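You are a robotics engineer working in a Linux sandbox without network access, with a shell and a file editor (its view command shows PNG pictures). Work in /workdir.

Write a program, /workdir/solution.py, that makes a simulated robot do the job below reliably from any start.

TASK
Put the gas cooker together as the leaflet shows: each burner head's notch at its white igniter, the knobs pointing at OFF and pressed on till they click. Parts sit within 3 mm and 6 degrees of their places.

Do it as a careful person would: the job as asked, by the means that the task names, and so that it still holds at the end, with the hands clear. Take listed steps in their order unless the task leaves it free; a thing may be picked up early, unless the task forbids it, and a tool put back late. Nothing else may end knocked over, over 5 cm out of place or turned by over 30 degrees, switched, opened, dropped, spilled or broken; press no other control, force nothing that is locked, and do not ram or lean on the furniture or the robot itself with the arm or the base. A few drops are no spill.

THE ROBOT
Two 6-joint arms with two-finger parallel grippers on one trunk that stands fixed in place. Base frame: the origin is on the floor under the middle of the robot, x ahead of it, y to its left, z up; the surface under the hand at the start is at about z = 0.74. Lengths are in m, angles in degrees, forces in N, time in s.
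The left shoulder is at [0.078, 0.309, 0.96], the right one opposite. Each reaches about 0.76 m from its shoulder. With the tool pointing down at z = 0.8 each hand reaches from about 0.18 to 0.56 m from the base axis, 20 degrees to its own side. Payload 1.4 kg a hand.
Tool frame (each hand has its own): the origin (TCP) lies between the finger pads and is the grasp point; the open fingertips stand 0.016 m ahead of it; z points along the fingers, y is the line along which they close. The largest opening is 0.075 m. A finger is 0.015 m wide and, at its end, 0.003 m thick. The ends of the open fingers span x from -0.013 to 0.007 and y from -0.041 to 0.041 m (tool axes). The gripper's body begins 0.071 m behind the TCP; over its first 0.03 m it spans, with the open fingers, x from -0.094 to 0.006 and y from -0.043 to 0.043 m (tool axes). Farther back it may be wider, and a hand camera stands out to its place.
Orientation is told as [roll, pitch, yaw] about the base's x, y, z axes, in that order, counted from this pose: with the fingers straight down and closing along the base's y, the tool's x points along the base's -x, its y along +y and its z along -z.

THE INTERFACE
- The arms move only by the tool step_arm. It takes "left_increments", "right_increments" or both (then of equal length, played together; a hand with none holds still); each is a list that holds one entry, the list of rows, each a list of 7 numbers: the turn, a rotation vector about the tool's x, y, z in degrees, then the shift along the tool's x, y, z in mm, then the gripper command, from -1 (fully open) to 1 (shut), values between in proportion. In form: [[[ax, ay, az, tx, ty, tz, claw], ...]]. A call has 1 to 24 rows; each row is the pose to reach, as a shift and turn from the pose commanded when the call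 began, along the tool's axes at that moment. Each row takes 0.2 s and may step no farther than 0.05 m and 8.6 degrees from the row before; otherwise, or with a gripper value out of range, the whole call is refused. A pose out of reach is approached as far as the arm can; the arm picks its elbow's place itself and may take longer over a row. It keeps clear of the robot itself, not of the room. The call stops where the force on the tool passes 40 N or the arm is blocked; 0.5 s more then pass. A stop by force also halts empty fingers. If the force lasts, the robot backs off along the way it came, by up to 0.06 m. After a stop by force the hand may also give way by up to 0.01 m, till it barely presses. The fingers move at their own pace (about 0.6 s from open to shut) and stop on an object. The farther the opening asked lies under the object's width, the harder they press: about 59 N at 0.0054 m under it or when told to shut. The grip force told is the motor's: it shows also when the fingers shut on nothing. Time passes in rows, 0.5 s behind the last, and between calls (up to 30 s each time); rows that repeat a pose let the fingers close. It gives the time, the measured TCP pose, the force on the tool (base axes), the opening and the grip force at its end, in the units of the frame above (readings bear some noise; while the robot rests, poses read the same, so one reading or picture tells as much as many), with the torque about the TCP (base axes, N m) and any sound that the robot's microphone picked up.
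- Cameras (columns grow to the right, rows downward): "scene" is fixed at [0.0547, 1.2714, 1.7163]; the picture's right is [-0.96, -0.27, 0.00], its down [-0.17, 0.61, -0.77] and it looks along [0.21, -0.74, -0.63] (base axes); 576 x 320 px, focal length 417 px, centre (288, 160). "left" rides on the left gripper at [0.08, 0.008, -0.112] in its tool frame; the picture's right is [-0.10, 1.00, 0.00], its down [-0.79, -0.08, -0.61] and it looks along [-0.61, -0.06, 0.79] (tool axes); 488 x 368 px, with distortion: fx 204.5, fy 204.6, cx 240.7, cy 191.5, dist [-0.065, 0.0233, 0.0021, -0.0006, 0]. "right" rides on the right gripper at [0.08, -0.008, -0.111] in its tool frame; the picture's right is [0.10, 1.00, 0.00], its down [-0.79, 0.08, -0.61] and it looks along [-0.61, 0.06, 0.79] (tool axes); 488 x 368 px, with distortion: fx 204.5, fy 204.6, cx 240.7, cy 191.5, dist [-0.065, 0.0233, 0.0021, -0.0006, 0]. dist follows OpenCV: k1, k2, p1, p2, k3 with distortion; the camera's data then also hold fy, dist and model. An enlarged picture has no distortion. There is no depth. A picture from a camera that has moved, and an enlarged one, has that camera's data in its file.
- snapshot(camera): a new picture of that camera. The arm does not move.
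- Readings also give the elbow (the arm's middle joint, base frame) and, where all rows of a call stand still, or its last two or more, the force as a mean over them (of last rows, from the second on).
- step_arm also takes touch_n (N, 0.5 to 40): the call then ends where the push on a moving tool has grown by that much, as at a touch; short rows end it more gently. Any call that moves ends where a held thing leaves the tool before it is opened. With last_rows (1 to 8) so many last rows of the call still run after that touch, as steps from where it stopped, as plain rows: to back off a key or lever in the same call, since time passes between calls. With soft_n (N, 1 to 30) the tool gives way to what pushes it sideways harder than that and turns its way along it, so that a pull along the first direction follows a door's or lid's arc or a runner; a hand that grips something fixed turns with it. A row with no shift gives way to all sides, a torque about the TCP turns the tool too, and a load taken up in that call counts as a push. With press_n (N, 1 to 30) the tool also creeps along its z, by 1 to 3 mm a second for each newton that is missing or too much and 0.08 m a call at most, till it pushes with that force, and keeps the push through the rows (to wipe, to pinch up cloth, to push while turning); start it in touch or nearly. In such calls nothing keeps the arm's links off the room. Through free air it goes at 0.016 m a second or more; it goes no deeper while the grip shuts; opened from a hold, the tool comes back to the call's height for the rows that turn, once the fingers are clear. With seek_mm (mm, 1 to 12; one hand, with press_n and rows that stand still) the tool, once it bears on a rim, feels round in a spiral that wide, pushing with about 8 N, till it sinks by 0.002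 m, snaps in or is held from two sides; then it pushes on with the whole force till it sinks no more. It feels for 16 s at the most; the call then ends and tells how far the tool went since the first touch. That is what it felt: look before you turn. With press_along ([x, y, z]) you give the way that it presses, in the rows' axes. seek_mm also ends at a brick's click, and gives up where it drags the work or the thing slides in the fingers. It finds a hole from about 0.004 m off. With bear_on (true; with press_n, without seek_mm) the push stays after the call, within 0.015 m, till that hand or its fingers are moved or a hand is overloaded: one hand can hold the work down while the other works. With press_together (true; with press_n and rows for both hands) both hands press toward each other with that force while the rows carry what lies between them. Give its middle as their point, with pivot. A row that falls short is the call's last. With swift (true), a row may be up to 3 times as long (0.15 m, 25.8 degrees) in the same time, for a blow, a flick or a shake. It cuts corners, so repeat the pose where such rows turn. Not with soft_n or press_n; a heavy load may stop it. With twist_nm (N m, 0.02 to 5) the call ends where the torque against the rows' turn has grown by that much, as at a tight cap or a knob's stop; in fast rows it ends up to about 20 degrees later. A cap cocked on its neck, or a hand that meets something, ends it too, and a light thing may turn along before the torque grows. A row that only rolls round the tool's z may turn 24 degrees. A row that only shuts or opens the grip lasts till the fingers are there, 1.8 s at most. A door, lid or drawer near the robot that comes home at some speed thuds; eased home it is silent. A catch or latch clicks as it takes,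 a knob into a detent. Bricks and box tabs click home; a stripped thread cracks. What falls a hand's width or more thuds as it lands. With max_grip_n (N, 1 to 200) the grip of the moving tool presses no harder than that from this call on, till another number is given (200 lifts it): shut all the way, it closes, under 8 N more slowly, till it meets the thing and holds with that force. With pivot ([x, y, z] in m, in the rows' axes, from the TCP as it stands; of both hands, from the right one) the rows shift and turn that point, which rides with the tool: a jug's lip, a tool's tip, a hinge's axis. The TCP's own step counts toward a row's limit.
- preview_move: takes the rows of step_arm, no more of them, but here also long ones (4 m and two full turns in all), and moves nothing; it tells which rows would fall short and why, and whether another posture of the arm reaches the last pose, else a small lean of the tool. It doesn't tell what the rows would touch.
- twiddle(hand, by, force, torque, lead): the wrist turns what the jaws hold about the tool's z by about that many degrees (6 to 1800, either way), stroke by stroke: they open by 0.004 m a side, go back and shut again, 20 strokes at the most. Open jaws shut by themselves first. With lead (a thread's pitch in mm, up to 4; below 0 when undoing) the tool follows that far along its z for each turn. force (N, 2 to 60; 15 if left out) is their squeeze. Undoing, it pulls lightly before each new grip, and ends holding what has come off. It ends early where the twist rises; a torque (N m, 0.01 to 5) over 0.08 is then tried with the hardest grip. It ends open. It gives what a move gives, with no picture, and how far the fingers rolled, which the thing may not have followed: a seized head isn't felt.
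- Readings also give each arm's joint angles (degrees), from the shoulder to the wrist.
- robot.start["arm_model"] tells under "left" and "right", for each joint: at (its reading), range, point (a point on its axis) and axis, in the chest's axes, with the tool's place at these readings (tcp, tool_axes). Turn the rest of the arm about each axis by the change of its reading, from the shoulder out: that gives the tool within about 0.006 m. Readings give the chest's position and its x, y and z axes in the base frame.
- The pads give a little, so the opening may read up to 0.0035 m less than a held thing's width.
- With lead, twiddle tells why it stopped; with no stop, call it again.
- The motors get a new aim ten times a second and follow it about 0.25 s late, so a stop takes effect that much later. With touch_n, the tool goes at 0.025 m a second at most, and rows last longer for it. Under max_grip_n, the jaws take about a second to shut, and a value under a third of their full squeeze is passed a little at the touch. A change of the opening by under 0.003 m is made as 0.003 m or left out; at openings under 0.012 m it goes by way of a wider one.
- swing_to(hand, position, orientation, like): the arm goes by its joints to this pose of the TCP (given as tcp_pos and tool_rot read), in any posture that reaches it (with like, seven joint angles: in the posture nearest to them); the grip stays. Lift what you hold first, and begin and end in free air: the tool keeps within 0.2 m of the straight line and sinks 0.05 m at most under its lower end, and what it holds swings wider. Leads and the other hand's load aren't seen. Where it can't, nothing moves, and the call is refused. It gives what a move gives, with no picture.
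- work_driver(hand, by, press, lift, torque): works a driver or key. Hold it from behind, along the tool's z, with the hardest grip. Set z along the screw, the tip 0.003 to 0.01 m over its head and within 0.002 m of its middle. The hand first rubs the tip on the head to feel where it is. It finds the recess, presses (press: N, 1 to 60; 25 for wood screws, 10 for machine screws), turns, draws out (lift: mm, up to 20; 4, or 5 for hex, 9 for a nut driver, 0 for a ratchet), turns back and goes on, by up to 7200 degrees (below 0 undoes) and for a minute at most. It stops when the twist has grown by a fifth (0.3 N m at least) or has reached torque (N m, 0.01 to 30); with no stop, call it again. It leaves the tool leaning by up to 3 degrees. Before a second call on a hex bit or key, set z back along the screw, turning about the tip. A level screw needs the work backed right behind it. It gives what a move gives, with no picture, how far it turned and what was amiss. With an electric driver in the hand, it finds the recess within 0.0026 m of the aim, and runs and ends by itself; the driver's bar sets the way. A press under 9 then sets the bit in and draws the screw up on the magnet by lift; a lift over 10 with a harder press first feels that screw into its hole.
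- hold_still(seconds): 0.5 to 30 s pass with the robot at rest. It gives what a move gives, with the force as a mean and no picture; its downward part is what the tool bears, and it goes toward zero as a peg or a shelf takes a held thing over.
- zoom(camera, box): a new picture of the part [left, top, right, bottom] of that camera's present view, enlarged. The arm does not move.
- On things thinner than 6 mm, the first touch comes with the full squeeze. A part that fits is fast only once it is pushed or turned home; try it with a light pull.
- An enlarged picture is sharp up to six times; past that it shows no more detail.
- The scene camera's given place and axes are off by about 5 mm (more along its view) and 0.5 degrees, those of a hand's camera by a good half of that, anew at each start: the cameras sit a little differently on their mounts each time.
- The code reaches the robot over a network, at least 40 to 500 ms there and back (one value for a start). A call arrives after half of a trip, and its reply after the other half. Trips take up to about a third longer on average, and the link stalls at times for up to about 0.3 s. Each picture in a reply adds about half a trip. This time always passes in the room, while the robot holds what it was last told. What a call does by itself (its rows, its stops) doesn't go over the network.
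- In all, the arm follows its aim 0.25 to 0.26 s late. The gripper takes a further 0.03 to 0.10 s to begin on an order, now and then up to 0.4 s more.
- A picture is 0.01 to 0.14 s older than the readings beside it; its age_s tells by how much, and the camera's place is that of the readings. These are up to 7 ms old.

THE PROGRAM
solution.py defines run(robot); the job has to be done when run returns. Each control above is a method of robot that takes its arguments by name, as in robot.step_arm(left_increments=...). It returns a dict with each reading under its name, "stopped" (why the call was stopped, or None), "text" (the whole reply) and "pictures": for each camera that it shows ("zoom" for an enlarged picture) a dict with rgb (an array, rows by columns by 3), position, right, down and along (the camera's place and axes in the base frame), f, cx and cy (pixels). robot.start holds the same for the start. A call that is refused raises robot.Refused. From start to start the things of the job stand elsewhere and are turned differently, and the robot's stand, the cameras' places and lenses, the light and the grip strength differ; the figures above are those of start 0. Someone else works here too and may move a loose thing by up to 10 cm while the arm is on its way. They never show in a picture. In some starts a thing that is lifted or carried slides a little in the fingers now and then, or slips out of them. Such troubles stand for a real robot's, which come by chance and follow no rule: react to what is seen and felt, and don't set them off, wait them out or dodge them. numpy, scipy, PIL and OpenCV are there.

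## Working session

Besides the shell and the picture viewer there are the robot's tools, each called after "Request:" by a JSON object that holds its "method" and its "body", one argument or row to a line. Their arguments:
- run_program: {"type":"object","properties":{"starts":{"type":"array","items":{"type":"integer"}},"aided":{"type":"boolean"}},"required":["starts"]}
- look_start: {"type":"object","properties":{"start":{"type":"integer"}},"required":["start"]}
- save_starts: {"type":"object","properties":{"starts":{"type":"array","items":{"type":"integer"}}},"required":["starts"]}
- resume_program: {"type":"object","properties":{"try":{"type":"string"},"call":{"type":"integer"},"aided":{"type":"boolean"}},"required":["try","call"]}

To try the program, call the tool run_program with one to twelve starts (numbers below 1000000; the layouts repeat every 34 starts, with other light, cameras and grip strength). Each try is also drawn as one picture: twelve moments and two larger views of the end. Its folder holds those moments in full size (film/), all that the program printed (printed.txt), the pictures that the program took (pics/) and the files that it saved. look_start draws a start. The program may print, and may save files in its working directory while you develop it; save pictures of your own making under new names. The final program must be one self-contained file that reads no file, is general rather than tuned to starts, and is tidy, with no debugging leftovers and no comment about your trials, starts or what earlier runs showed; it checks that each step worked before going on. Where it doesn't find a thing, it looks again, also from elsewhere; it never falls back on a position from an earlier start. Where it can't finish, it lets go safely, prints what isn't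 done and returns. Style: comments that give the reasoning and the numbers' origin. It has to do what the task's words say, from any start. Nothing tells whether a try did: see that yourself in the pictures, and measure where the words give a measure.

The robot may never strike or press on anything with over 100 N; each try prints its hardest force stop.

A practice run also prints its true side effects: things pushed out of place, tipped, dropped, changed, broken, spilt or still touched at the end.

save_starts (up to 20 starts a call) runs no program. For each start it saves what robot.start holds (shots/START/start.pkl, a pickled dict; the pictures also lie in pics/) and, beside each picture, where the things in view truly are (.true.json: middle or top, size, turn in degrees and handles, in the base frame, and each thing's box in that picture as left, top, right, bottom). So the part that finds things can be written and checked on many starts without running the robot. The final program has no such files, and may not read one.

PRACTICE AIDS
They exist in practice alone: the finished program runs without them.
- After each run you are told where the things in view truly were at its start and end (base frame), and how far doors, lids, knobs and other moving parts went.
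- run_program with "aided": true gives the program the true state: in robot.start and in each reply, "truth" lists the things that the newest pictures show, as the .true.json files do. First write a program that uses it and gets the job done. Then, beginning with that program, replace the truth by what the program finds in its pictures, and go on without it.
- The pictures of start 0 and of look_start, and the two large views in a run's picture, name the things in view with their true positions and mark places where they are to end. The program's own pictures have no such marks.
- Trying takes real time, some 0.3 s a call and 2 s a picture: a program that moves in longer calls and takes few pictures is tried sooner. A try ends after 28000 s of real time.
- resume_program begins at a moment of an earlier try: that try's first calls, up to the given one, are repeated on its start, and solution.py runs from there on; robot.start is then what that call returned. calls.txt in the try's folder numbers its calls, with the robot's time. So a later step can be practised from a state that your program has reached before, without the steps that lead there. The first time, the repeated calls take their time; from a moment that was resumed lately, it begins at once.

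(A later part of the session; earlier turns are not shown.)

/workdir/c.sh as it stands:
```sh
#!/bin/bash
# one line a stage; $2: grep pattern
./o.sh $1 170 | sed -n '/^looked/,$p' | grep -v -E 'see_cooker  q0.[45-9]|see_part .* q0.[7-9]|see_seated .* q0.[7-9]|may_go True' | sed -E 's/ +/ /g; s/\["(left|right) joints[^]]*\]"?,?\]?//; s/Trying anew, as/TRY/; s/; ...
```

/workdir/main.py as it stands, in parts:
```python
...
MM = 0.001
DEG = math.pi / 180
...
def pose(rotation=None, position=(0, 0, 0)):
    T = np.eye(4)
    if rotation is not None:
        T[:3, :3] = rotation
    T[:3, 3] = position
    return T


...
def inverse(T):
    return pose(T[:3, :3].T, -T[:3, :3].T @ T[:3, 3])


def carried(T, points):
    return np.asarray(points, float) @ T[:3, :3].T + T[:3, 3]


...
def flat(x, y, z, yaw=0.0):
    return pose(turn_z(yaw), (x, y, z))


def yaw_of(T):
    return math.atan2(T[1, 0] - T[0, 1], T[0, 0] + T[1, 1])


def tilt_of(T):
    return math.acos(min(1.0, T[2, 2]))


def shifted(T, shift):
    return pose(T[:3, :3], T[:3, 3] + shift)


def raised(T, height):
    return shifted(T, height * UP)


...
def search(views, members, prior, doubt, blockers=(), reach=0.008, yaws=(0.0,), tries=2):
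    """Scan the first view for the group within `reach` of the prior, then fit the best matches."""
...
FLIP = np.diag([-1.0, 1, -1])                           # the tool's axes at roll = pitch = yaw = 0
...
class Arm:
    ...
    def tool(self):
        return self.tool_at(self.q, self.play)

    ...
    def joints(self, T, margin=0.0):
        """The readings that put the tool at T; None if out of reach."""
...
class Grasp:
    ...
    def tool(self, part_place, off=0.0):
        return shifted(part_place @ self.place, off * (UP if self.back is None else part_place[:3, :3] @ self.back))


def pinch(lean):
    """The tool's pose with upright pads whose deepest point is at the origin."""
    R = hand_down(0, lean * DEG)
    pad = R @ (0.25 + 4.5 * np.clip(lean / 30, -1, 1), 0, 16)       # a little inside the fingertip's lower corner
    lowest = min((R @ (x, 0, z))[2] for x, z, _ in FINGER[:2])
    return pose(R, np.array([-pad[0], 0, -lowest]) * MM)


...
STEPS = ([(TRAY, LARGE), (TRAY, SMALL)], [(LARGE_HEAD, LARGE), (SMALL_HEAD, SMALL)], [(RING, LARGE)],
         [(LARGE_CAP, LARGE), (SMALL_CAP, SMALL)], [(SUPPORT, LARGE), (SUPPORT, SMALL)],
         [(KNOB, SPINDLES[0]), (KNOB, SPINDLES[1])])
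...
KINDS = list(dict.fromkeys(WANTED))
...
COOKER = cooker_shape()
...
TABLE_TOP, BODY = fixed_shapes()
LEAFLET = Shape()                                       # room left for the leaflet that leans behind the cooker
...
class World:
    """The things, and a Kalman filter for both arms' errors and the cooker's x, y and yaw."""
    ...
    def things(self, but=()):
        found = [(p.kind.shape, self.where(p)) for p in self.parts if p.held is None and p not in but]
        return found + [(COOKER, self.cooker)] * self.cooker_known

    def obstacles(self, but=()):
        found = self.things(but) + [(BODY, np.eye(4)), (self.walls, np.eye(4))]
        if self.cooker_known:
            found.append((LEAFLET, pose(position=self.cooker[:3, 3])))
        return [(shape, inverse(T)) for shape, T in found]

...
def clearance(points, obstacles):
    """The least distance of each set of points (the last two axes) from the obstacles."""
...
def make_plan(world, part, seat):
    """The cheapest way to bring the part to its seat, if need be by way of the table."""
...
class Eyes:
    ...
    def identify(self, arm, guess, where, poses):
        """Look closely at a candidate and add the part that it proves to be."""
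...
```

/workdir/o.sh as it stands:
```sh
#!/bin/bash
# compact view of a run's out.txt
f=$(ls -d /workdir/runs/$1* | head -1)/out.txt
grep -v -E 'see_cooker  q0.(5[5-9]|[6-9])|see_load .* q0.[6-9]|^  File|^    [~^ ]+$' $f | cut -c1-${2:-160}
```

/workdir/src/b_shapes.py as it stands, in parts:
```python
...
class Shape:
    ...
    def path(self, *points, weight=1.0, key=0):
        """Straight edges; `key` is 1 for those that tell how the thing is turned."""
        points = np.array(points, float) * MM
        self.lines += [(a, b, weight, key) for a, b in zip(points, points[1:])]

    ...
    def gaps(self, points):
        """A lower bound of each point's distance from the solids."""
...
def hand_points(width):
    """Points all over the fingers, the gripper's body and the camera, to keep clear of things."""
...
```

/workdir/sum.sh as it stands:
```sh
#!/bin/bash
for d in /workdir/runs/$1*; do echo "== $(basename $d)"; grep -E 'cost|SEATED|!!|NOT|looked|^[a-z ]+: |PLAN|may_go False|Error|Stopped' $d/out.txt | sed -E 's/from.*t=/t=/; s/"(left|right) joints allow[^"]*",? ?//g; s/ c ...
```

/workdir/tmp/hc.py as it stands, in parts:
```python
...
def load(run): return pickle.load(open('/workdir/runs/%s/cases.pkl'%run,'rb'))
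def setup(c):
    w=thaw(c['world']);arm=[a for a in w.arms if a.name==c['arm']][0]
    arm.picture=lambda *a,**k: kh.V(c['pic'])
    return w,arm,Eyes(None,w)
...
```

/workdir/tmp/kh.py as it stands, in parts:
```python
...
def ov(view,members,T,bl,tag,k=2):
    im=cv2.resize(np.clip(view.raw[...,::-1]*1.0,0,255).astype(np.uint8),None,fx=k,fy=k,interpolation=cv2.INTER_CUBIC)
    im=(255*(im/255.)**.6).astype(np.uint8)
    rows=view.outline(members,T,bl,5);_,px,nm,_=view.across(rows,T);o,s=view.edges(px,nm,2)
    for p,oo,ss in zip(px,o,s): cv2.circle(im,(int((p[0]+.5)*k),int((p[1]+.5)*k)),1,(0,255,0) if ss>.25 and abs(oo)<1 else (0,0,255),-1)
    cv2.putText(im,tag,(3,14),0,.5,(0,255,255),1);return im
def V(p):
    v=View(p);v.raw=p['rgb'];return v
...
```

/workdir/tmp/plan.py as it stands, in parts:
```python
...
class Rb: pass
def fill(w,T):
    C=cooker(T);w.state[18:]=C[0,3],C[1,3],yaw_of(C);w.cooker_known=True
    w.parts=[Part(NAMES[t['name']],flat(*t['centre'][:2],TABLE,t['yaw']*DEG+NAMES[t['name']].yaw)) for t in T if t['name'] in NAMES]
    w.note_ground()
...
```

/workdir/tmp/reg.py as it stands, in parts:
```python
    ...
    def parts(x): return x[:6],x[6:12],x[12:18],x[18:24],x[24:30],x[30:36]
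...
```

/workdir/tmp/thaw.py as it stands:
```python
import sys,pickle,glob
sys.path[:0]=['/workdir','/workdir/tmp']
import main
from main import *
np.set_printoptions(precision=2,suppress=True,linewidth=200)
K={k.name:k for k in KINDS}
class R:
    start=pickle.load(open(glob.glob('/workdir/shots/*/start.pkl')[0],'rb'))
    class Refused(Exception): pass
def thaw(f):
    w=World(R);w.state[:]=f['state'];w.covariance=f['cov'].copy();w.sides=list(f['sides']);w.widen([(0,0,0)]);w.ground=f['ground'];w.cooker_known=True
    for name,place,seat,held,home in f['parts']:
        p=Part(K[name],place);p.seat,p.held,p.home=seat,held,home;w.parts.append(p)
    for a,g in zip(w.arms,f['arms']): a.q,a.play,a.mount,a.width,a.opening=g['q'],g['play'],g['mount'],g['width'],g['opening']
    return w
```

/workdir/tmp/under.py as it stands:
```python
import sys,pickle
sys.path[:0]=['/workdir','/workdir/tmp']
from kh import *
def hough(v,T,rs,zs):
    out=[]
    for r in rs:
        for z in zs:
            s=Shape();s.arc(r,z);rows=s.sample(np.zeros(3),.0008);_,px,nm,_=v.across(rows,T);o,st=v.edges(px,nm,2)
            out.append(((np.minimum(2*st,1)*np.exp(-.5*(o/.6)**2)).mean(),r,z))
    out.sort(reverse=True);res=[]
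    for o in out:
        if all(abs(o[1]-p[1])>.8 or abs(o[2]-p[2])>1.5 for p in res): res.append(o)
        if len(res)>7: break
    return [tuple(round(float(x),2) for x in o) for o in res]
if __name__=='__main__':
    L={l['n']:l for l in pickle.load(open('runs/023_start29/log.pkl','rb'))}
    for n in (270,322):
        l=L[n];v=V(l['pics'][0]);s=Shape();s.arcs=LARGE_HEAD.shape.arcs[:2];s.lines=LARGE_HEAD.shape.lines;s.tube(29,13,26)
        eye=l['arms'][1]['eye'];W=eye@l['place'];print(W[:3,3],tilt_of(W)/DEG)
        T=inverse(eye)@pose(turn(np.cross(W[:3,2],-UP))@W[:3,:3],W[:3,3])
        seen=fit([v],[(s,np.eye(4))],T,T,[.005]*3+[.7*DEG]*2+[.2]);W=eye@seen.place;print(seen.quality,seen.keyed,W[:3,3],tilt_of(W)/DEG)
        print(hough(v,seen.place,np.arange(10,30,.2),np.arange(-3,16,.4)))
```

```bash
cd /workdir; export PYTHONPATH=$PYTHONPATH:tmp; (python tmp/plan.py 4 8 10 0 1 2 3 5 6 7 9 11 13 14 15 16 17 > tmp/p1.txt 2>&1 &) ; timeout 560 python tmp/plan.py 12 23 27 18 19 20 21 22 24 25 26 28 29 30 31 32 33 > tmp/p2.txt 2>&1; cat tmp/p1.txt tmp/p2.txt | cut -c1-420
```

```text
4 4s 
8 4s large head: L2.3 l25 e96/89 r-62/110 | knob: L2.8 l12 e138/45 r38/-106
10 7s large head: L2.2 l0 e86/69 r-74/-28 | small head: L2.5* l12 e142/104 r31/10 > L0.4 l24 e144/76 r4/4 | flame ring: L2.4 l0 e110/65 r24/-19 | large cap: L1.9 l25 e149/75 r-59/71 | knob: R6.0 l0 e76/56 r48/48
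0 4s 
1 5s 
2 7s large head: R2.5* l0 e99/78 r-47/42 > L0.5 l24 e86/58 r-25/13 | small head: L3.0* l0 e126/86 r-49/58 > L0.9 l34 e122/66 r-25/21
3 5s large head: L17.9* l48 e32/120 r0/27 > L1.2 l34 e93/54 r-63/30 | flame ring: L1.9 l34 e98/62 r-11/2 | small cap: L2.4 l48 e132/62 r3/2
5 10s small head: L2.0* l0 e136/112 r-40/36 > L0.0 l0 e113/64 r-43/35 | knob: L2.7 l34 e130/67 r-80/22 | knob: R4.1* l12 e51/82 r-39/50 > L1.8 l34 e134/61 r-11/13
6 11s large head: R3.0* l0 e70/82 r61/-58 > L0.9 l34 e100/54 r23/-14 | small head: L3.3* l0 e107/95 r64/-48 > L1.2 l42 e141/65 r6/-4 | flame ring: L2.0 l34 e122/54 r4/4 | small cap: L2.0 l42 e154/64 r-2/-4 | pan support: L3.4 l55 e53/89 r39/-39 | pan support: R3.1 l60 e98/58 r-10/-6
7 5s small head: L2.9* l0 e94/102 r-48/59 > L0.9 l34 e134/62 r-25/17 | pan support: R1.9 l48 e55/75 r-43/-8
9 4s flame ring: L2.0 l24 e58/86 r7/3
11 3s flame ring: L1.9 l34 e129/57 r0/-3 | knob: L4.3 l48 e146/54 r54/-21 | knob: L5.2 l48 e134/40 r65/-10
13 13s pan support: L6.2 l55 e52/124 r-3/-40 | knob: L5.0* l12 e124/106 r7/-88 > L2.5 l34 e114/48 r78/-17 | knob: L4.7* l12 e146/97 r98/-3 > L2.1 l34 e151/49 r5/2
14 5s small head: L3.9* l12 e65/91 r-48/66 > L1.7 l48 e134/56 r-20/14 | flame ring: L2.3 l34 e126/49 r-1/-3 | large cap: L2.0 l42 e147/69 r-3/-2 | small cap: L2.4 l48 e132/60 r-3/-1 | pan support: L1.9 l48 e55/74 r22/42
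15 4s 
16 5s large head: L1.8 l34 e49/51 r-94/34 | small head: L3.4* l0 e93/79 r-50/69 > L1.3 l42 e123/55 r-24/5 | flame ring: L1.9 l34 e113/61 r3/-4 | large cap: L1.9 l34 e67/60 r70/-4 | small cap: L2.0 l42 e138/54 r3/-2 | pan support: L2.1 l48 e57/83 r36/41
12 8s flame ring: L13.6 l0 e133/93 r-27/0 | large cap: L2.1 l0 e148/92 r-61/0 | knob: L5.3* l25 e149/78 r-53/26 > L0.3 l12 e119/74 r-39/-8
23 9s small head: L2.5* l25 e125/82 r0/0 > L0.1 l12 e128/56 r0/-5 | flame ring: L2.6 l42 e54/130 r-7/-2 | large cap: L2.8 l12 e156/89 r69/-2 | knob: L7.2* l12 e148/122 r-51/78 > L0.5 l0 e122/109 r-78/-24
27 4s 
18 4s small head: L3.3* l0 e96/109 r56/-54 > L1.2 l42 e151/59 r8/-8 | small cap: L2.0 l42 e143/59 r3/0 | pan support: L2.0 l48 e46/100 r6/34
19 4s tray: R2.5 l43 e148/109 r-31/-71
20 4s knob: L1.9 l0 e136/88 r103/-15
21 4s 
22 4s pan support: L2.8 l50 e53/129 r34/-35
24 11s large head: R2.9* l24 e60/91 r29/-22 > L0.4 l24 e113/65 r21/-22 | pan support: L3.1 l55 e49/111 r-7/-39 | pan support: R2.4 l50 e115/55 r-24/-4
25 12s pan support: L1.9 l48 e57/108 r-1/49 | knob: L5.5* l12 e137/73 r112/8 > L2.6 l42 e144/63 r0/-13 | knob: L5.4* l12 e114/90 r-12/99 > L2.8 l42 e102/57 r-79/-3
26 4s 
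28 4s 
29 4s large cap: L2.4 l48 e50/113 r11/0
30 4s tray: L2.2 l42 e109/113 r96/66
31 3s small head: L2.6 l48 e112/53 r103/-10 | flame ring: L1.9 l34 e119/66 r3/4 | small cap: L2.4 l48 e164/55 r9/-2
32 7s large head: R2.5* l0 e94/55 r42/-54 > L0.4 l24 e121/60 r12/-20 | small head: L2.9* l0 e106/93 r-35/60 > L0.8 l34 e127/62 r-24/17
33 5s small head: L2.5* l0 e79/102 r-35/52 > L0.4 l24 e124/60 r-31/10
```

```bash
cd /workdir; cat > tmp/t5.py <<'E'
import sys;sys.path[:0]=['/workdir','/workdir/tmp']
from plan import *
np.set_printoptions(precision=3,suppress=True,linewidth=200)
def state(s,name,nth=0):
    r=Rb();r.start=pickle.load(open(f'shots/{s}/start.pkl','rb'));w=World(r);fill(w,things(s))
    for step in STEPS:
        for kind,at in sorted(step,key=lambda j:-carried(w.cooker,[j[1][0]*MM,0,0])[1]):
            p=max([p for p in w.parts if p.kind is kind and p.seat is None],key=lambda p:p.place[1,3])
            seat=flat(at[0]*MM,at[1]*MM,kind.seated,kind.yaw)
            if kind.name==name:
                if nth==0: return w,p,seat
                nth-=1
            p.seat=seat
def show(w,part,seat):
    p=make_plan(w,part,seat);T=p.grasp.tool(part.place@p.grasp.swing);H=hand_points(p.grasp.opening)
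    print(part.kind.name,part.place[:3,3],'cost',p.cost,p.arm.name,'q',p.arm.joints(T)/DEG,'heading',yaw_of(T@pose(FLIP))/DEG,'z',T[:3,2],'x',T[:3,0],'cooker',w.state[18:])
    pts=carried(T,H)
    for s,b in w.obstacles(but=[part]):
        g=s.gaps(carried(b,pts))
        if g.min()<.02: print('   ',[k.name for k in KINDS if k.shape is s] or ['COOKER' if s is COOKER else 'BODY' if s is BODY else 'LEAFLET' if s is LEAFLET else 'WALL'],inverse(b)[:3,3],'gap %.1f'%(g.min()/MM),H[g.argmin()]/MM)
if __name__=='__main__':
    for s,n,k in ((3,'large head',0),(12,'flame ring',0),(12,'knob',0),(23,'knob',0),(23,'knob',1),(10,'knob',1),(11,'knob',0),(11,'knob',1),(13,'pan support',0)):
        print(s,end=' ');show(*state(s,n,k))
E
python tmp/t5.py; ./c.sh 029_start3 "large head" 400; ./c.sh 029_start12 "ring|INSP|tray" 700
```

```text
3 large head [ 0.56  -0.171  0.74 ] cost 17.855946307994024 left q [-43.34   80.37   32.992  18.639  -0.253  -0.228] heading -43.000000000000014 z [ 0.544 -0.507 -0.669] x [-0.489  0.456 -0.743] cooker [ 0.594  0.119 -1.571]
    ['flame ring'] [ 0.416 -0.051  0.74 ] gap 16.2 [  91.  -23. -105.]
    ['COOKER'] [0.594 0.119 0.802] gap 0.1 [  69.   23. -122.]
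12 flame ring [0.209 0.116 0.74 ] cost 13.635873118026293 left q [-45.971  22.531 133.667  23.801  -0.    -27.971] heading -18.000000000000007 z [ 0. -0. -1.] x [-0.951  0.309 -0.   ] cooker [0.424 0.267 1.536]
    ['tray'] [0.381 0.166 0.802] gap 3.8 [-92.  59. -54.]
    ['small cap'] [0.23  0.185 0.74 ] gap 9.7 [ 6.625 39.275  9.125]
    ['COOKER'] [0.424 0.267 0.802] gap 0.6 [-73.  52. -38.]
    ['BODY'] [0. 0. 0.] gap 0.5 [  91.  -23. -105.]
12 knob [0.244 0.324 0.74 ] cost 1.446328692709956 left q [ -6.336   8.167 157.213  14.62    0.     93.664] heading -100.00000000000001 z [-0. -0. -1.] x [ 0.174  0.985 -0.   ] cooker [0.424 0.267 1.536]
    ['COOKER'] [0.424 0.267 0.802] gap 10.7 [  8.3  48.4 -54. ]
    ['BODY'] [0. 0. 0.] gap 13.3 [-92.   -52.5  -66.75]
23 knob [0.186 0.183 0.74 ] cost 7.150287095248172 left q [-21.409  16.108 148.013  23.267   9.482 -51.795] heading 30.999999999999993 z [-0.178 -0.107 -0.978] x [-0.838 -0.504  0.208] cooker [ 0.431  0.136 -1.501]
    ['COOKER'] [0.431 0.136 0.802] gap 6.5 [-92.   -38.   -58.25]
    ['BODY'] [0. 0. 0.] gap 8.2 [  8.3  36.9 -54. ]
23 knob [0.25  0.145 0.74 ] cost 1.111889538615387 left q [-46.126  23.646 133.489  22.865   0.     41.874] heading -88.0 z [ 0. -0. -1.] x [-0.035  0.999 -0.   ] cooker [ 0.431  0.136 -1.501]
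    ['COOKER'] [0.431 0.136 0.802] gap 10.7 [  7.975  44.25  -43.375]
10 knob [0.197 0.108 0.74 ] cost 5.987155889339087 right q [67.053 53.403 76.336 50.26   0.    48.053] heading 19.000000000000004 z [ 0.  0. -1.] x [-0.946 -0.326 -0.   ] cooker [ 0.431  0.106 -1.588]
    ['COOKER'] [0.431 0.106 0.802] gap 15.5 [-87.25 -34.75 -50.  ]
    ['BODY'] [0. 0. 0.] gap 3.5 [  91.  -23. -105.]
11 knob [0.375 0.325 0.74 ] cost 4.271491284389774 left q [ 21.644  23.903 146.707 -16.047  42.187  54.693] heading -43.00000000000002 z [ 0.544 -0.507 -0.669] x [-0.489  0.456 -0.743] cooker [0.618 0.164 1.728]
11 knob [0.398 0.254 0.74 ] cost 5.233012135665293 left q [  9.01   28.829 134.859  -1.668  45.293  65.458] heading -64.0 z [ 0.326 -0.668 -0.669] x [-0.293  0.601 -0.743] cooker [0.618 0.164 1.728]
13 pan support [0.755 0.572 0.74 ] cost 6.225808939856325 left q [17.3   69.497 52.478  3.21  -5.484 -3.854] heading 23.99999999999998 z [ 0.748  0.333 -0.574] x [-0.524 -0.233 -0.819] cooker [0.57  0.223 1.484]
    ['COOKER'] [0.57  0.223 0.802] gap 7.6 [ 103.  -23. -123.]
large head left cost 16.5 lean 48 span 57 from [0.548, -0.17, 0.74] via [0.46 0.39] t=172 at [0.4 0.3 1.3|-0.3 -0.3 -0.1] 143_see_load large head q0.50 k0.01 [6.9 4.6 9.9|0.3 1.4 0.0] held [6.1 4.8 11.0|0.4 1.7 -0.3] width 56.7 144_see_load large head q0.43 k0.66 [-7.3 -4.0 -9.4|-0.2 -0.1 0.3] release large head [0.472, 0.394, 0.748] tilt 3 lean 52
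large head left cost 1.2 lean 34 span 57 from [0.46, 0.39, 0.74] t=204 at [1.0 1.7 0.4|-0.5 0.2 0.2] held [0.7 0.6 0.9|0.2 0.0 -0.5] width 56.7 [-0.4 -0.5 39.4|0.1 0.6 0.9] [3.5 2.2 26.4|0.8 -0.4 0.1] [1.1 0.4 16.3|0.1 0.1 0.3] [0.5 1.3 9.6|0.3 0.1 0.1] press 4 [0.3 0.9 0.3|0.4 -0.1 -0.1] SEATED large head [0.5 1.0 0.0|0.1 -0.1 -0.2]
INSPECT t=320 SEATED tray [-0.6 0.0 0.0|0.2 -0.1 -0.0] SEATED large head [-0.1 0.3 0.0|0.2 -0.0 -0.0]
INSPECT t=719 SEATED small head [0.1 0.2 0.0|0.1 -0.0 -0.0] 2349_see_seated flame ring q0.46 k0.00 [-2.6 2.0 7.9|0.1 0.1 -1.4] SEATED flame ring [-0.9 0.5 6.0|0.1 0.1 -1.4] 2352_see_seated flame ring q0.48 k0.00 [-2.8 1.1 7.9|-0.1 0.2 -2.0] SEATED flame ring [-0.6 0.7 5.9|-0.1 0.2 -2.0] 2355_see_seated flame ring q0.45 k0.00 [-1.6 2.5 7.8|-0.1 -0.1 0.6] SEATED flame ring None 2358_see_seated large
tile left [0.62 0.21 0.8 ] flame_ring:0.27@0.64,0.21,0.81 flame_ring:0.25@0.67,0.26,0.83 flame_ring:0.23@0.62,0.21,0.83 flame_ring:0.22@0.68,0.26,0.81 25 cpu 20 TRUE [' id flame ring [0.64 0.21 0.81] 2389 flame_ring:0.40/0.00/t92 2385 large_cap:0.34/0.00/t0 2386 small_cap:0.28/0.00/t0 -> None id flame ring [0.67 0.26 0.83] 2408 flame_ring:0.61/0.00/t142 2407 flame_ring:0.35/0.00/t42 2406 knob:0.28
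tile left [0.68 0.31 0.74] large_head:0.45@0.60,0.21,0.83 large_head:0.38@0.66,0.18,0.83 large_head:0.30@0.59,0.24,0.83 large_head:0.30@0.67,0.30,0.83 11 cpu 8 TRUE ['l id large head [0.6 0.21 0.83] 2568 large_cap:0.29/0.00/t0 2565 large_head:0.29/0.31/t0 2576 large_head:0.29/0.34/t0 -> None id large head [0.66 0.18 0.83] 2591 large_head:0.20/0.50/t45 2593 large_head:0.19/0.40/t66 2594 large_head:
tile left [0.48 0.31 0.74] large_head:0.17@0.48,0.34,0.74 large_head:0.16@0.46,0.29,0.81 large_head:0.15@0.51,0.31,0.74 large_head:0.14@0.46,0.29,0.74 4 cpu 6 TRUE ['la id large head [0.48 0.34 0.74] 2783 large_head:0.68/0.82/t90 2780 large_head:0.46/0.71/t111 2782 large_head:0.40/0.52/t89 -> None id large head [0.46 0.29 0.81] 2801 large_head:0.77/0.86/t89 2802 large_head:0.52/0.85/t88 2804 large
tile left [0.68 0.03 0.8 ] large_head:0.29@0.74,-0.15,0.74 large_head:0.25@0.80,0.07,0.74 large_head:0.21@0.68,0.10,0.83 large_head:0.20@0.71,0.07,0.83 22 cpu 15 TRUE [ id large head [ 0.74 -0.15 0.74] 2871 large_head:0.74/0.83/t107 2866 knob:0.51/0.43/t0 2868 large_head:0.44/0.81/t40 -> large head [0.766, -0.167, 0.768] tilt 107
large head NO PLAN
Stopped, as neither hand can get at the large head. Not put on: large head, flame ring, large cap, small cap, pan support, pan support, knob, knob real 1475s
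tray left cost 0.3 lean 42 span 4 from [0.26, 0.654, 0.74] t=61 at [-0.3 -1.6 0.0|0.3 -0.0 0.3] held [-1.4 0.7 -1.2|-1.2 -0.5 0.2] width 4.1 [-4.7 -4.6 46.9|-1.0 0.7 -0.4] [-0.3 1.5 8.2|1.3 -0.1 0.4] [-0.7 0.9 11.8|0.1 -0.2 0.3] [0.3 3.0 2.3|0.9 -0.0 -0.1] SEATED tray [-0.4 -0.3 0.0|0.1 -0.1 -0.0]
tray right cost 0.6 lean 42 span 4 from [0.308, -0.184, 0.74] t=91 at [1.0 0.9 -0.0|-0.2 -0.1 -0.4] held [0.4 2.1 -0.3|0.0 0.6 -0.3] width 4.4 [-3.5 0.8 41.8|1.1 0.6 0.2] [-1.6 -1.6 11.4|0.4 0.0 -0.1] [-2.2 -1.2 8.9|0.3 0.0 -0.4] [0.7 -0.8 10.0|-0.3 0.0 0.1] [1.3 -0.5 2.4|-0.2 -0.1 0.1] SEATED tray [0.3 0.5 0.0|-0.1 -0.2 -0.0]
flame ring left cost 3.3 lean 12 span 57 from [0.213, 0.111, 0.74] t=198 lag [-0.41 2.12 0.53 -2.28 -0.23 0.1 ] q [-38.2 26.6 128.5 33.9 7.6 -44.2] lag [-0.41 2.02 0.35 -2.78 -0.7 -0.68] q [-38.2 26.7 128.1 34.4 7.5 -44.3] lag [-0.41 2.02 0.83 -2.78 -0.7 -0.68] q [-38.2 26.7 128.2 34.4 7.5 -44.3] at [2.4 1.6 -7.4|-0.2 0.4 -0.0] release flame ring [0.21, 0.108, 0.739] tilt 1 lean 12 lag [-1.51 2.72 0.53 -6.88 1.7 0.52] q [-37.1 26. 128.5 38.5 5.1 -45.5] TRY the fingers missed the flame ring.
flame ring left cost 4.0 lean 11 span 57 from [0.21, 0.108, 0.739] tilt 1 t=210 at [1.8 0.7 -6.8|-0.4 -0.0 -0.2] !! 222.3 stopped in row 2 (left hand): the held thing left the tool TRY stopped in row 2 (left hand): the held thing left the tool release flame ring [0.2, 0.113, 0.742] tilt 1 lean 13 
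tile left [0.2 0.11 0.74] flame_ring:0.47@0.22,0.13,0.74 flame_ring:0.13@0.21,0.23,0.74 2 cpu 3 TRUE ['flame ring [0.222, 0.135, 0.747] t0'] id flame ring [0.22 0.13 0.74] 169 flame_ring:0.92/0.00/t0 176 flame_ring:0.91/0.00/t1 170 large_cap:0.77/0.00/t0 -> flame ring [0.223, 0.131, 0.747] tilt 0
flame ring left cost 9.8 lean 12 span 57 from [0.223, 0.131, 0.74] t=226 lag [ 0.47 2.21 0.6 -2.09 -0.55 0.85] q [-52.6 30.4 121.2 40.4 -5.1 20.1] lag [ 0.47 2.21 0.6 -2.09 -0.45 0.85] q [-52.6 30.4 121.2 40.4 -5.2 20.1] lag [ 0.47 2.21 0.6 -2.09 0.01 0.75] q [-52.6 30.4 121.2 40.4 -5.1 20.2] at [0.4 -0.5 -8.4|-0.0 -0.2 -0.1] lag [ 0.27 1.61 0.6 -2.59 -1.19 0.55] q [-52.4 31. 121.2 40.9 -3.9 20.4] release flame ring [0.215, 0.134, 0.739] tilt 2 lean 13 lag [ 0.97 1.51 0.5 -3.49 -0.99 0.15] q [-53.1 31.1 121.3 41.8 -4.1 20.8] TRY the fingers missed the flame ring.
flame ring left cost 10.5 lean 14 span 57 from [0.215, 0.134, 0.739] tilt 2 t=244 lag [ 0.12 1.26 0.87 -2.45 -0.19 -0.01] q [-31.9 26.3 126.3 38.1 6.6 -38. ] lag [ 0.29 3.4 1.14 -5.27 -0.34 -0.09] q [-31.8 26.8 126.1 38. 6.2 -37.9] lag [ 0.29 3.3 1.14 -5.27 0.48 -0.44] q [-31.8 26.9 126.1 38. 6.5 -38. ] lag [ 0.29 3.3 1.14 -5.27 -0.44 -0.09] q [-31.8 26.9 126.1 38. 6.3 -37.9] at [6.5 3.4 -13.2|-0.9 0.8 -0.0] lag [ 0.59 2.9 0.84 -1.97 -3.24 -0.29] q [-32.1 27.3 126.4 34.7 9.1 -37.7] release flame ring [0.235, 0.12, 0.737] tilt 4 lean 13 lag [-1.01 3.5 0.44 -7.07 -0.14 -0.29] q [-30.5 26.7 126.8 39.8 6. -37.7] TRY the fingers missed the flame ring.
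flame ring left cost 2.6 lean 4 span 57 from [0.235, 0.12, 0.737] tilt 4 t=260 at [0.2 0.2 -1.0|-0.1 0.0 0.2] held [-0.0 -0.3 -1.0|-1.0 0.5 0.2] width 56.6 189_see_cooker q0.34 k0.25 [0.6 -0.6 -0.6|-0.1 0.3 0.0] [0.3 -1.1 32.4|-0.1 -0.9 -0.5] 191_see_cooker q0.37 k0.00 [-1.6 1.9 -1.5|0.1 0.4 0.1] 192_see_cooker q0.35 k0.00 [-1.0 -1.8 0.9|0.3 0.3 3.1] 193_see_cooker q0.23 k0.00 [0.7 -0.8 -0.7|-0.0 0.4 -0.0] [-0.0 1.1 11.0|0.1 0.1 0.0] 195_see_cooker q0.33 k0.00 [-3.2 -12.2 -1.9|0.0 -0.5 0.7] 196_see_cooker q0.35 k0.00 [-2.4 -6.1 1.6|0.2 0.2 3.0] TRY the cooker is not seen clearly. release flame ring [0.279, 0.551, 0.74] lean 1
flame ring left cost 1.1 lean 0 span 57 from [0.28, 0.55, 0.74] t=292 at [0.3 -0.8 -0.3|-0.0 0.1 -0.2] held [0.0 -1.2 0.9|-0.6 -0.6 -0.2] width 57.0 204_see_cooker q0.35 k0.38 [0.4 -0.4 0.1|-0.1 0.4 -0.0] [-2.8 -1.9 33.0|-0.2 0.1 0.2] 207_see_cooker q0.34 k0.00 [-1.7 -1.3 1.9|0.4 0.2 5.6] 208_see_cooker q0.25 k0.00 [0.2 -0.1 -0.1|-0.2 0.2 -0.1] [-0.1 -0.7 12.2|-0.2 0.0 -0.2] 210_see_cooker q0.29 k0.00 [-3.7 -12.6 -3.0|0.1 -0.1 0.0] TRY the cooker is not seen clearly. release flame ring [0.278, 0.61, 0.741] lean 1
flame ring left cost 1.1 lean 0 span 57 from [0.28, 0.61, 0.74] t=323 at [-0.2 0.6 -0.1|-0.0 -0.2 -0.2] held [0.2 -0.5 0.5|-0.8 -0.8 -0.2] width 57.0 217_see_cooker q0.37 k0.00 [-0.9 0.8 -2.0|-0.1 0.3 -0.1] 218_see_cooker q0.34 k0.00 [-1.3 -0.0 2.0|0.3 0.0 5.8] 219_see_cooker q0.31 k0.00 [-0.1 0.2 0.2|0.0 0.1 0.0] [-3.7 -5.0 34.6|-0.6 0.3 0.1] 221_see_cooker q0.34 k0.00 [-0.6 0.5 -0.8|0.0 0.2 0.1] 222_see_cooker q0.35 k0.00 [1.7 9.1 -2.0|0.1 -0.2 12.2] TRY the cooker is not seen clearly. release flame ring [0.279, 0.609, 0.741] lean 1
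flame ring left cost 1.1 lean 0 span 57 from [0.28, 0.61, 0.74] t=351 at [-1.8 -0.1 -0.7|0.2 -0.3 -0.3] held [0.6 1.7 -0.4|-0.4 -0.8 -0.3] width 57.0 229_see_cooker q0.36 k0.53 [0.9 -0.1 -0.7|-0.4 -0.2 -0.1] [0.4 -0.1 33.8|0.5 0.1 0.2] 233_see_cooker q0.37 k0.35 [0.2 -0.3 -0.6|0.4 0.0 0.1] [7.2 5.4 11.1|-1.5 0.3 -2.7] 237_see_cooker q0.36 k0.38 [0.3 -0.0 0.1|0.0 0.2 -0.0] [-7.9 -7.4 13.6|0.6 0.4 2.5] 241_see_cooker q0.28 k0.30 [0.9 -0.2 -1.0|-0.1 -0.2 -0.1] [2.2 -0.1 8.1|0.3 -0.3 0.1] 245_see_cooker q0.37 k0.32 [0.1 -0.2 -0.2|0.4 -0.0 0.2] [8.5 6.3 5.1|-1.0 0.1 -3.3] 249_see_cooker q0.36 k0.40 [0.2 -0.0 0.1|-0.0 0.1 -0.0] [-7.7 -7.4 6.5|0.9 -0.2 3.2] rub 253_see_cooker q0.36 k0.34 [0.3 -0.2 
flame ring left cost 1.3 lean 25 span 57 from [0.374, 0.171, 0.83] tilt 1 ASIDE t=390 at [0.0 0.3 0.9|-0.1 0.1 -0.3] held [-0.2 -0.3 0.7|-0.2 0.1 -0.3] width 56.2 release flame ring [0.341, -0.01, 0.741] lean 24
flame ring left cost 1.1 lean 0 span 57 from [0.34, -0.01, 0.74] t=409 at [1.2 0.1 -0.3|0.0 0.2 -0.0] held [-0.3 -0.4 0.5|-0.0 1.0 -0.0] width 57.0 267_see_cooker q0.36 k0.00 [2.9 15.2 -0.5|0.1 -0.1 15.1] 268_see_cooker q0.32 k0.00 [-0.2 -0.4 1.1|-0.1 -0.3 -0.3] [-4.0 12.7 34.6|-0.7 0.2 -0.6] 270_see_cooker q0.37 k0.00 [-4.0 -10.9 -2.3|0.2 -0.3 0.9] 271_see_cooker q0.34 k0.00 [-5.3 -3.4 -4.8|0.4 0.2 3.4] 272_see_cooker q0.32 k0.00 [0.1 0.2 1.0|0.0 -0.2 -0.0] [-0.6 -1.4 15.3|-0.7 -0.1 -0.4] 274_see_cooker q0.34 k0.00 [-0.5 0.5 -2.1|-0.1 0.4 0.0] 275_see_cooker q0.36 k0.00 [2.3 15.6 -1.6|0.0 -0.2 15.0] TRY the cooker is not seen clearly. release flame ring [0.339, -0.008, 0.741] lean 1
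flame ring left cost 1.2 lean 0 span 57 from [0.34, -0.01, 0.74] t=436 at [0.4 0.7 -0.5|-0.1 0.0 -0.1] held [-0.1 -0.1 -0.3|0.0 0.8 -0.1] width 57.0 283_see_cooker q0.36 k0.00 [0.4 0.3 0.3|-0.3 -0.1 0.1] [-0.5 -3.0 33.1|-0.3 -0.0 0.0] 286_see_cooker q0.39 k0.00 [-2.2 -6.3 -0.3|0.1 0.1 3.2] 287_see_cooker q0.30 k0.00 [0.3 0.0 0.2|-0.3 0.0 -0.1] [-0.7 -0.2 14.6|-0.1 0.4 0.5] 289_see_cooker q0.37 k0.00 [-6.2 -12.5 -2.6|0.3 -0.3 0.4] 290_see_cooker q0.37 k0.00 [-6.1 -12.4 -2.9|0.3 -0.2 0.4] 291_see_cooker q0.30 k0.00 [0.5 1.0 -0.1|0.4 0.1 0.1] [13.2 1.4 4.7|0.3 0.8 -0.9] rub 295_see_cooker q0.33 k0.00 [0.3 0.4 -0.2|0.1 0.0 -0.1] [10.0 0.3 -0.2|-0.4 -2.4 -3.2] 296_see_cooker q0.36 k0.00 [-1.0 1.2
INSPECT t=1030 SEATED large cap [-0.7 0.8 0.0|-0.0 -0.2 0.1] 657_see_seated pan support q0.67 k0.69 [0.1 0.8 0.4|0.3 0.4 -0.0] SEATED pan support [0.2 0.7 0.0|0.3 0.4 -0.0] 660_see_seated pan support q0.69 k0.66 [-0.3 -0.6 0.2|0.3 0.2 0.1] SEATED pan support [-0.3 -0.6 0.0|0.3 0.2 0.1] SEATED small cap [0.1 -0.4 0.0|-0.1 -0.1 -0.0] The cooker is put together. real 2266s
```

```bash
cd /workdir; cat > tmp/t6.py <<'E'
from t5 import *
w,part,seat=state(12,'flame ring')
obs=w.obstacles(but=[part])
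for name,depth,opening,aside in (('now',7.5,70,0),('tight',10,64,0),('wall',10,32,19.3),('wall',10,32,-19.3)):
    res=[]
    for arm in w.arms:
        for lean in range(-32,49,4):
            for Z in TURNS:
                T=part.place@Z@shifted(pinch(lean),np.array([0,aside,depth])*MM)
                if arm.joints(T,2*DEG) is None: continue
                H=hand_points(opening*MM)
                g=min(clearance(carried(raised(T,h),H),obs) for h in (0,.015,.03))
                res.append((round(g/MM,1),arm.name,lean,round(yaw_of(T@pose(FLIP))/DEG)))
    print(name,sorted(res,reverse=True)[:6])
E
export PYTHONPATH=$PYTHONPATH:tmp; python tmp/t6.py
```

```text
now [(np.float64(1.7), 'right', -4, 2), (np.float64(1.7), 'left', -4, 2), (np.float64(0.6), 'left', -32, -58), (np.float64(0.5), 'right', 0, 12), (np.float64(0.5), 'right', 0, 2), (np.float64(0.5), 'right', 0, -8)]
tight [(np.float64(3.0), 'right', 0, 2), (np.float64(3.0), 'right', 0, -8), (np.float64(3.0), 'left', 0, 2), (np.float64(3.0), 'left', 0, -8), (np.float64(2.4), 'right', 0, 12), (np.float64(2.4), 'left', 0, 12)]
wall [(np.float64(20.6), 'left', -32, -88), (np.float64(20.4), 'left', -8, -78), (np.float64(20.4), 'left', -28, -88), (np.float64(20.3), 'left', -28, -78), (np.float64(20.2), 'left', -24, -88), (np.float64(20.0), 'left', -20, -88)]
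wall [(np.float64(19.2), 'right', 28, 92), (np.float64(18.9), 'right', 24, 92), (np.float64(18.8), 'right', 48, 92), (np.float64(18.7), 'right', 20, 92), (np.float64(18.4), 'right', 32, 92), (np.float64(18.4), 'right', 16, 92)]
```

```bash
cd /workdir; for f in runs/021_start{11,23,25,5} runs/023_start{29,30,5,7} runs/029_start{1,2,3,9,16,23,24}; do python - $f <<'E'
import sys,re
L=open(sys.argv[1]+'/out.txt').read().split('\n');last=''
for i,l in enumerate(L):
    if ' cost ' in l: last=l
    if '!!' in l and 'left the tool' in l:
        nxt=[m for m in L[i:] if ' cost ' in m or 'NO PLAN' in m][:1]
        tr=[re.search(r'TRUE.*',m).group(0) for m in L[i:i+40] if 'TRUE' in m][:1]
        print(sys.argv[1][5:],re.sub(r'cost.*from','',last)[:70],'=>',[re.sub(r'cost.*from','',n)[:70] for n in nxt],[t[:90] for t in tr])
E
done
```

```text
021_start11 tray left  [0.434, -0.207, 0.74]  t=115 => ['tray right  [0.43, -0.201, 0.74]  t=142'] []
021_start23 small head left  [0.32, 0.45, 0.74]  t=186 => [] []
021_start25 flame ring left  [0.446, -0.036, 0.74]  t=224 => ['flame ring left  [0.423, -0.013, 0.74]  t=246'] []
021_start25 small cap left  [0.381, 0.07, 0.74]  t=281 => ['small cap left  [0.367, 0.065, 0.74]  t=299'] []
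021_start25 pan support left  [0.693, 0.597, 0.74]  t=392 => ['pan support left  [0.691, 0.592, 0.74]  t=421'] []
021_start5 flame ring left  [0.371, 0.035, 0.74]  t=284 => [] []
023_start29 large head left  [0.42, -0.09, 0.74] tilt 0  t=293 => ['large head left  [0.441, -0.039, 0.767] tilt 64 ASIDE t=326'] ['TRUE []']
023_start30 pan support left  [0.691, 0.517, 0.74] tilt 0  t=368 => ['pan support left  [0.67, 0.512, 0.74] tilt 0  t=387'] ["TRUE ['pan support [0.658, 0.516, 0.77] t0', 'pan support [0.598, -0.27, 0.77] t0']"]
023_start5 knob left  [0.632, 0.164, 0.805] tilt 0 ASIDE t=649 => ['knob NO PLAN'] ["TRUE ['knob [0.631, 0.171, 0.816] t0', 'knob [0.627, 0.263, 0.816] t0']"]
023_start7 tray left  [0.354, 0.707, 0.74] tilt 0  t=98 => ['tray left  [0.336, 0.643, 0.74] tilt 0  t=130'] ["TRUE ['tray [0.324, 0.647, 0.747] t0', 'tray [0.421, -0.219, 0.747] t0']"]
023_start7 pan support left  [0.652, 0.6, 0.74] tilt 0  t=480 => ['pan support left  [0.649, 0.589, 0.74] tilt 0  t=502'] ["TRUE ['pan support [0.63, 0.592, 0.77] t0', 'pan support [0.69, -0.172, 0.77] t0']"]
029_start23 small cap left  [0.239, 0.029, 0.74] tilt 0  t=361 => ['small cap left  [0.238, 0.03, 0.74] tilt 0  t=377'] ["TRUE ['small cap [0.237, 0.028, 0.747] t0']"]
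```

```bash
cd /workdir; for s in 1 2 3 9 16 24; do echo == $s; grep -E "TRUE|-> [a-z]" runs/029_start$s/out.txt | sed -E 's/.*TRUE/TRUE/; s/ id [a-z ]+\[[^]]*\] ([0-9]+) .*->/ id \1 ->/' | awk '!s[$0]++' | cut -c1-130 | head -24; done
```

```text
== 1
TRUE ['tray [0.426, 0.572, 0.747] t0', 'tray [0.349, -0.228, 0.747] t0']
    id 137 -> tray [0.41, 0.576, 0.747] tilt 0
TRUE ['large cap [0.504, 0.435, 0.747] t0']
    id 264 -> large cap [0.49, 0.438, 0.747] tilt 180
TRUE ['large cap [0.417, 0.511, 0.769] t90']
    id 293 -> large cap [0.401, 0.513, 0.768] tilt 90
TRUE ['large cap [0.374, 0.467, 0.747] t178']
    id 325 -> large cap [0.359, 0.471, 0.745] tilt 178
TRUE ['large cap [0.414, 0.509, 0.769] t90']
    id 349 -> large cap [0.401, 0.513, 0.768] tilt 90
TRUE ['large cap [0.409, 0.505, 0.747] t0']
    id 377 -> large cap [0.396, 0.508, 0.749] tilt 179
TRUE ['large cap [0.356, 0.537, 0.747] t178']
    id 406 -> large cap [0.342, 0.541, 0.746] tilt 179
TRUE ['large cap [0.372, 0.533, 0.769] t90']
    id 433 -> large cap [0.359, 0.536, 0.768] tilt 90
TRUE ['large cap [0.412, 0.488, 0.747] t0']
    id 460 -> large cap [0.399, 0.491, 0.749] tilt 179
TRUE ['large cap [0.387, 0.481, 0.747] t178']
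    id 489 -> large cap [0.374, 0.483, 0.745] tilt 178
TRUE ['large cap [0.393, 0.49, 0.769] t90']
    id 518 -> large cap [0.38, 0.493, 0.767] tilt 90
TRUE ['large cap [0.391, 0.548, 0.747] t0']
    id 545 -> large cap [0.378, 0.552, 0.75] tilt 179
== 2
TRUE ['tray [0.597, 0.328, 0.809] t0', 'tray [0.484, -0.062, 0.747] t0']
    id 106 -> tray [0.492, -0.062, 0.747] tilt 0
TRUE ['large cap [0.419, 0.454, 0.747] t0']
    id 272 -> large cap [0.426, 0.455, 0.75] tilt 179
TRUE ['large cap [0.388, 0.494, 0.747] t178']
    id 300 -> large cap [0.396, 0.494, 0.747] tilt 178
TRUE ['large cap [0.342, 0.511, 0.747] t0']
    id 325 -> large cap [0.349, 0.511, 0.747] tilt 0
TRUE ['knob [0.398, 0.021, 0.75] t0', 'knob [0.47, 0.274, 0.816] t0']
    id 443 -> knob [0.404, 0.021, 0.75] tilt 0
== 3
TRUE ['tray [0.629, 0.217, 0.809] t0', 'tray [0.418, -0.33, 0.747] t0']
    id 115 -> tray [0.41, -0.331, 0.747] tilt 0
TRUE ['small head [0.649, 0.123, 0.818] t41']
    id 192 -> small head [0.625, 0.126, 0.83] tilt 41
    id 225 -> small head [0.64, 0.12, 0.819] tilt 40
TRUE ['small head [0.46, 0.389, 0.753] t0']
    id 253 -> small head [0.45, 0.389, 0.753] tilt 0
TRUE ['large cap [0.629, 0.217, 0.846] t0']
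    id 2338 -> large cap [0.759, 0.145, 0.768] tilt 139
TRUE ['large head [0.629, 0.217, 0.823] t0', 'flame ring [0.629, 0.217, 0.837] t0']
    id 2485 -> flame ring [0.811, 0.253, 0.766] tilt 141
TRUE ['large head [0.629, 0.217, 0.823] t0']
    id 2871 -> large head [0.766, -0.167, 0.768] tilt 107
== 9
TRUE ['tray [0.526, 0.251, 0.814] t5', 'tray [0.365, -0.29, 0.747] t0']
    id 159 -> tray [0.511, 0.256, 0.812] tilt 5
TRUE ['large head [0.313, -0.006, 0.753] t0']
    id 226 -> large head [0.301, -0.007, 0.753] tilt 0
TRUE ['large cap [0.519, 0.301, 0.822] t33']
    id 330 -> large cap [0.508, 0.302, 0.821] tilt 147
TRUE ['large cap [0.396, 0.441, 0.747] t178']
    id 356 -> large cap [0.381, 0.445, 0.746] tilt 178
TRUE ['large cap [0.455, 0.444, 0.769] t90']
    id 391 -> large cap [0.443, 0.449, 0.766] tilt 90
TRUE ['large cap [0.388, 0.444, 0.747] t0']
    id 419 -> large cap [0.373, 0.447, 0.748] tilt 179
TRUE ['large cap [0.41, 0.48, 0.747] t178']
    id 447 -> large cap [0.397, 0.483, 0.745] tilt 178
TRUE ['large cap [0.34, 0.551, 0.747] t178']
    id 477 -> large cap [0.326, 0.555, 0.747] tilt 178
TRUE ['large cap [0.375, 0.586, 0.769] t90']
    id 500 -> large cap [0.36, 0.591, 0.767] tilt 90
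TRUE ['large cap [0.369, 0.585, 0.747] t0']
    id 530 -> large cap [0.354, 0.59, 0.75] tilt 179
TRUE ['large cap [0.312, 0.611, 0.747] t178']
    id 560 -> large cap [0.296, 0.616, 0.747] tilt 177
TRUE ['large cap [0.357, 0.568, 0.769] t90']
    id 584 -> large cap [0.341, 0.571, 0.766] tilt 90
== 16
TRUE ['large head [0.633, 0.243, 0.823] t0']
    id 137 -> large head [0.643, 0.23, 0.823] tilt 0
TRUE ['flame ring [0.396, 0.002, 0.747] t0']
    id 237 -> flame ring [0.397, -0.005, 0.747] tilt 0
TRUE ['large cap [0.568, 0.398, 0.747] t0']
    id 284 -> large cap [0.578, 0.389, 0.749] tilt 180
TRUE ['large cap [0.397, 0.357, 0.769] t90']
    id 310 -> large cap [0.406, 0.351, 0.77] tilt 90
== 24
TRUE ['tray [0.572, 0.396, 0.809] t0', 'tray [0.39, -0.142, 0.747] t0']
    id 109 -> tray [0.387, -0.138, 0.747] tilt 0
TRUE ['large head [0.506, 0.033, 0.753] t0']
    id 164 -> large head [0.499, 0.035, 0.753] tilt 0
TRUE ['large head [0.54, 0.304, 0.815] t0']
    id 191 -> large head [0.532, 0.306, 0.815] tilt 0
TRUE ['small head [0.613, 0.234, 0.826] t160']
    id 256 -> small head [0.606, 0.24, 0.826] tilt 159
```

```bash
cd /workdir; cat > tmp/t7.py <<'E'
from hc import *
from under import hough
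ims=[]
for run,ns in (('029_start1',(325,406,489)),('029_start9',(356,447,477)),('029_start2',(300,))):
    for c in load(run):
        if c['what']=='id' and any(0<=n-c['n']<14 for n in ns):
            w,arm,e=setup(c);g,where,poses=c['args'];m=len(w.parts);e.identify(arm,K[g],where,poses)
            if len(w.parts)==m: continue
            p=w.parts[-1];v=kh.V(c['pic']);T=inverse(arm.eye)@p.place
            print(run,c['n'],p.kind.name,p.place[:3,3],tilt_of(p.place)/DEG,hough(v,T,np.arange(5,30,.2),np.arange(-3,8,.5)))
            ims.append(kh.ov(v,p.kind.members,T,(),'%d'%c['n'],1))
ims=ims[:6];ims+=[ims[0]*0]*(-len(ims)%3)
cv2.imwrite('/workdir/tmp/m.png',np.vstack([np.hstack(ims[i:i+3]) for i in range(0,len(ims),3)]))
E
export PYTHONPATH=$PYTHONPATH:tmp; python tmp/t7.py
```

```text
029_start1 476 large cap [0.37 0.48 0.75] 178.04194984354757 [(0.97, 10.0, -1.0), (0.85, 29.4, 5.0), (0.84, 11.4, 0.5), (0.68, 11.8, 4.0), (0.55, 11.0, 2.5), (0.45, 11.2, 6.0), (0.44, 10.2, -3.0), (0.39, 12.2, 2.0)]
029_start9 344 large cap [0.38 0.45 0.75] 177.99730078115877 [(0.96, 10.0, -1.0), (0.8, 29.6, 5.0), (0.75, 11.4, 0.5), (0.67, 11.8, 3.5), (0.54, 11.0, 2.5), (0.48, 10.4, -3.0), (0.43, 11.4, 5.5), (0.33, 10.4, 4.5)]
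029_start9 434 large cap [0.4  0.48 0.75] 177.9811672218064 [(0.99, 10.0, -1.0), (0.81, 29.6, 5.0), (0.77, 11.6, 0.5), (0.69, 11.8, 3.5), (0.49, 11.0, 2.5), (0.46, 10.4, -3.0), (0.44, 11.2, 5.5), (0.33, 10.6, 7.5)]
029_start2 288 large cap [0.4  0.49 0.75] 177.56283160509128 [(0.98, 10.0, -1.0), (0.88, 29.4, 5.0), (0.86, 11.6, 0.5), (0.6, 11.6, 4.5), (0.47, 11.8, 2.5), (0.42, 12.6, 2.5), (0.39, 10.8, 2.0), (0.37, 10.8, 6.5)]
```

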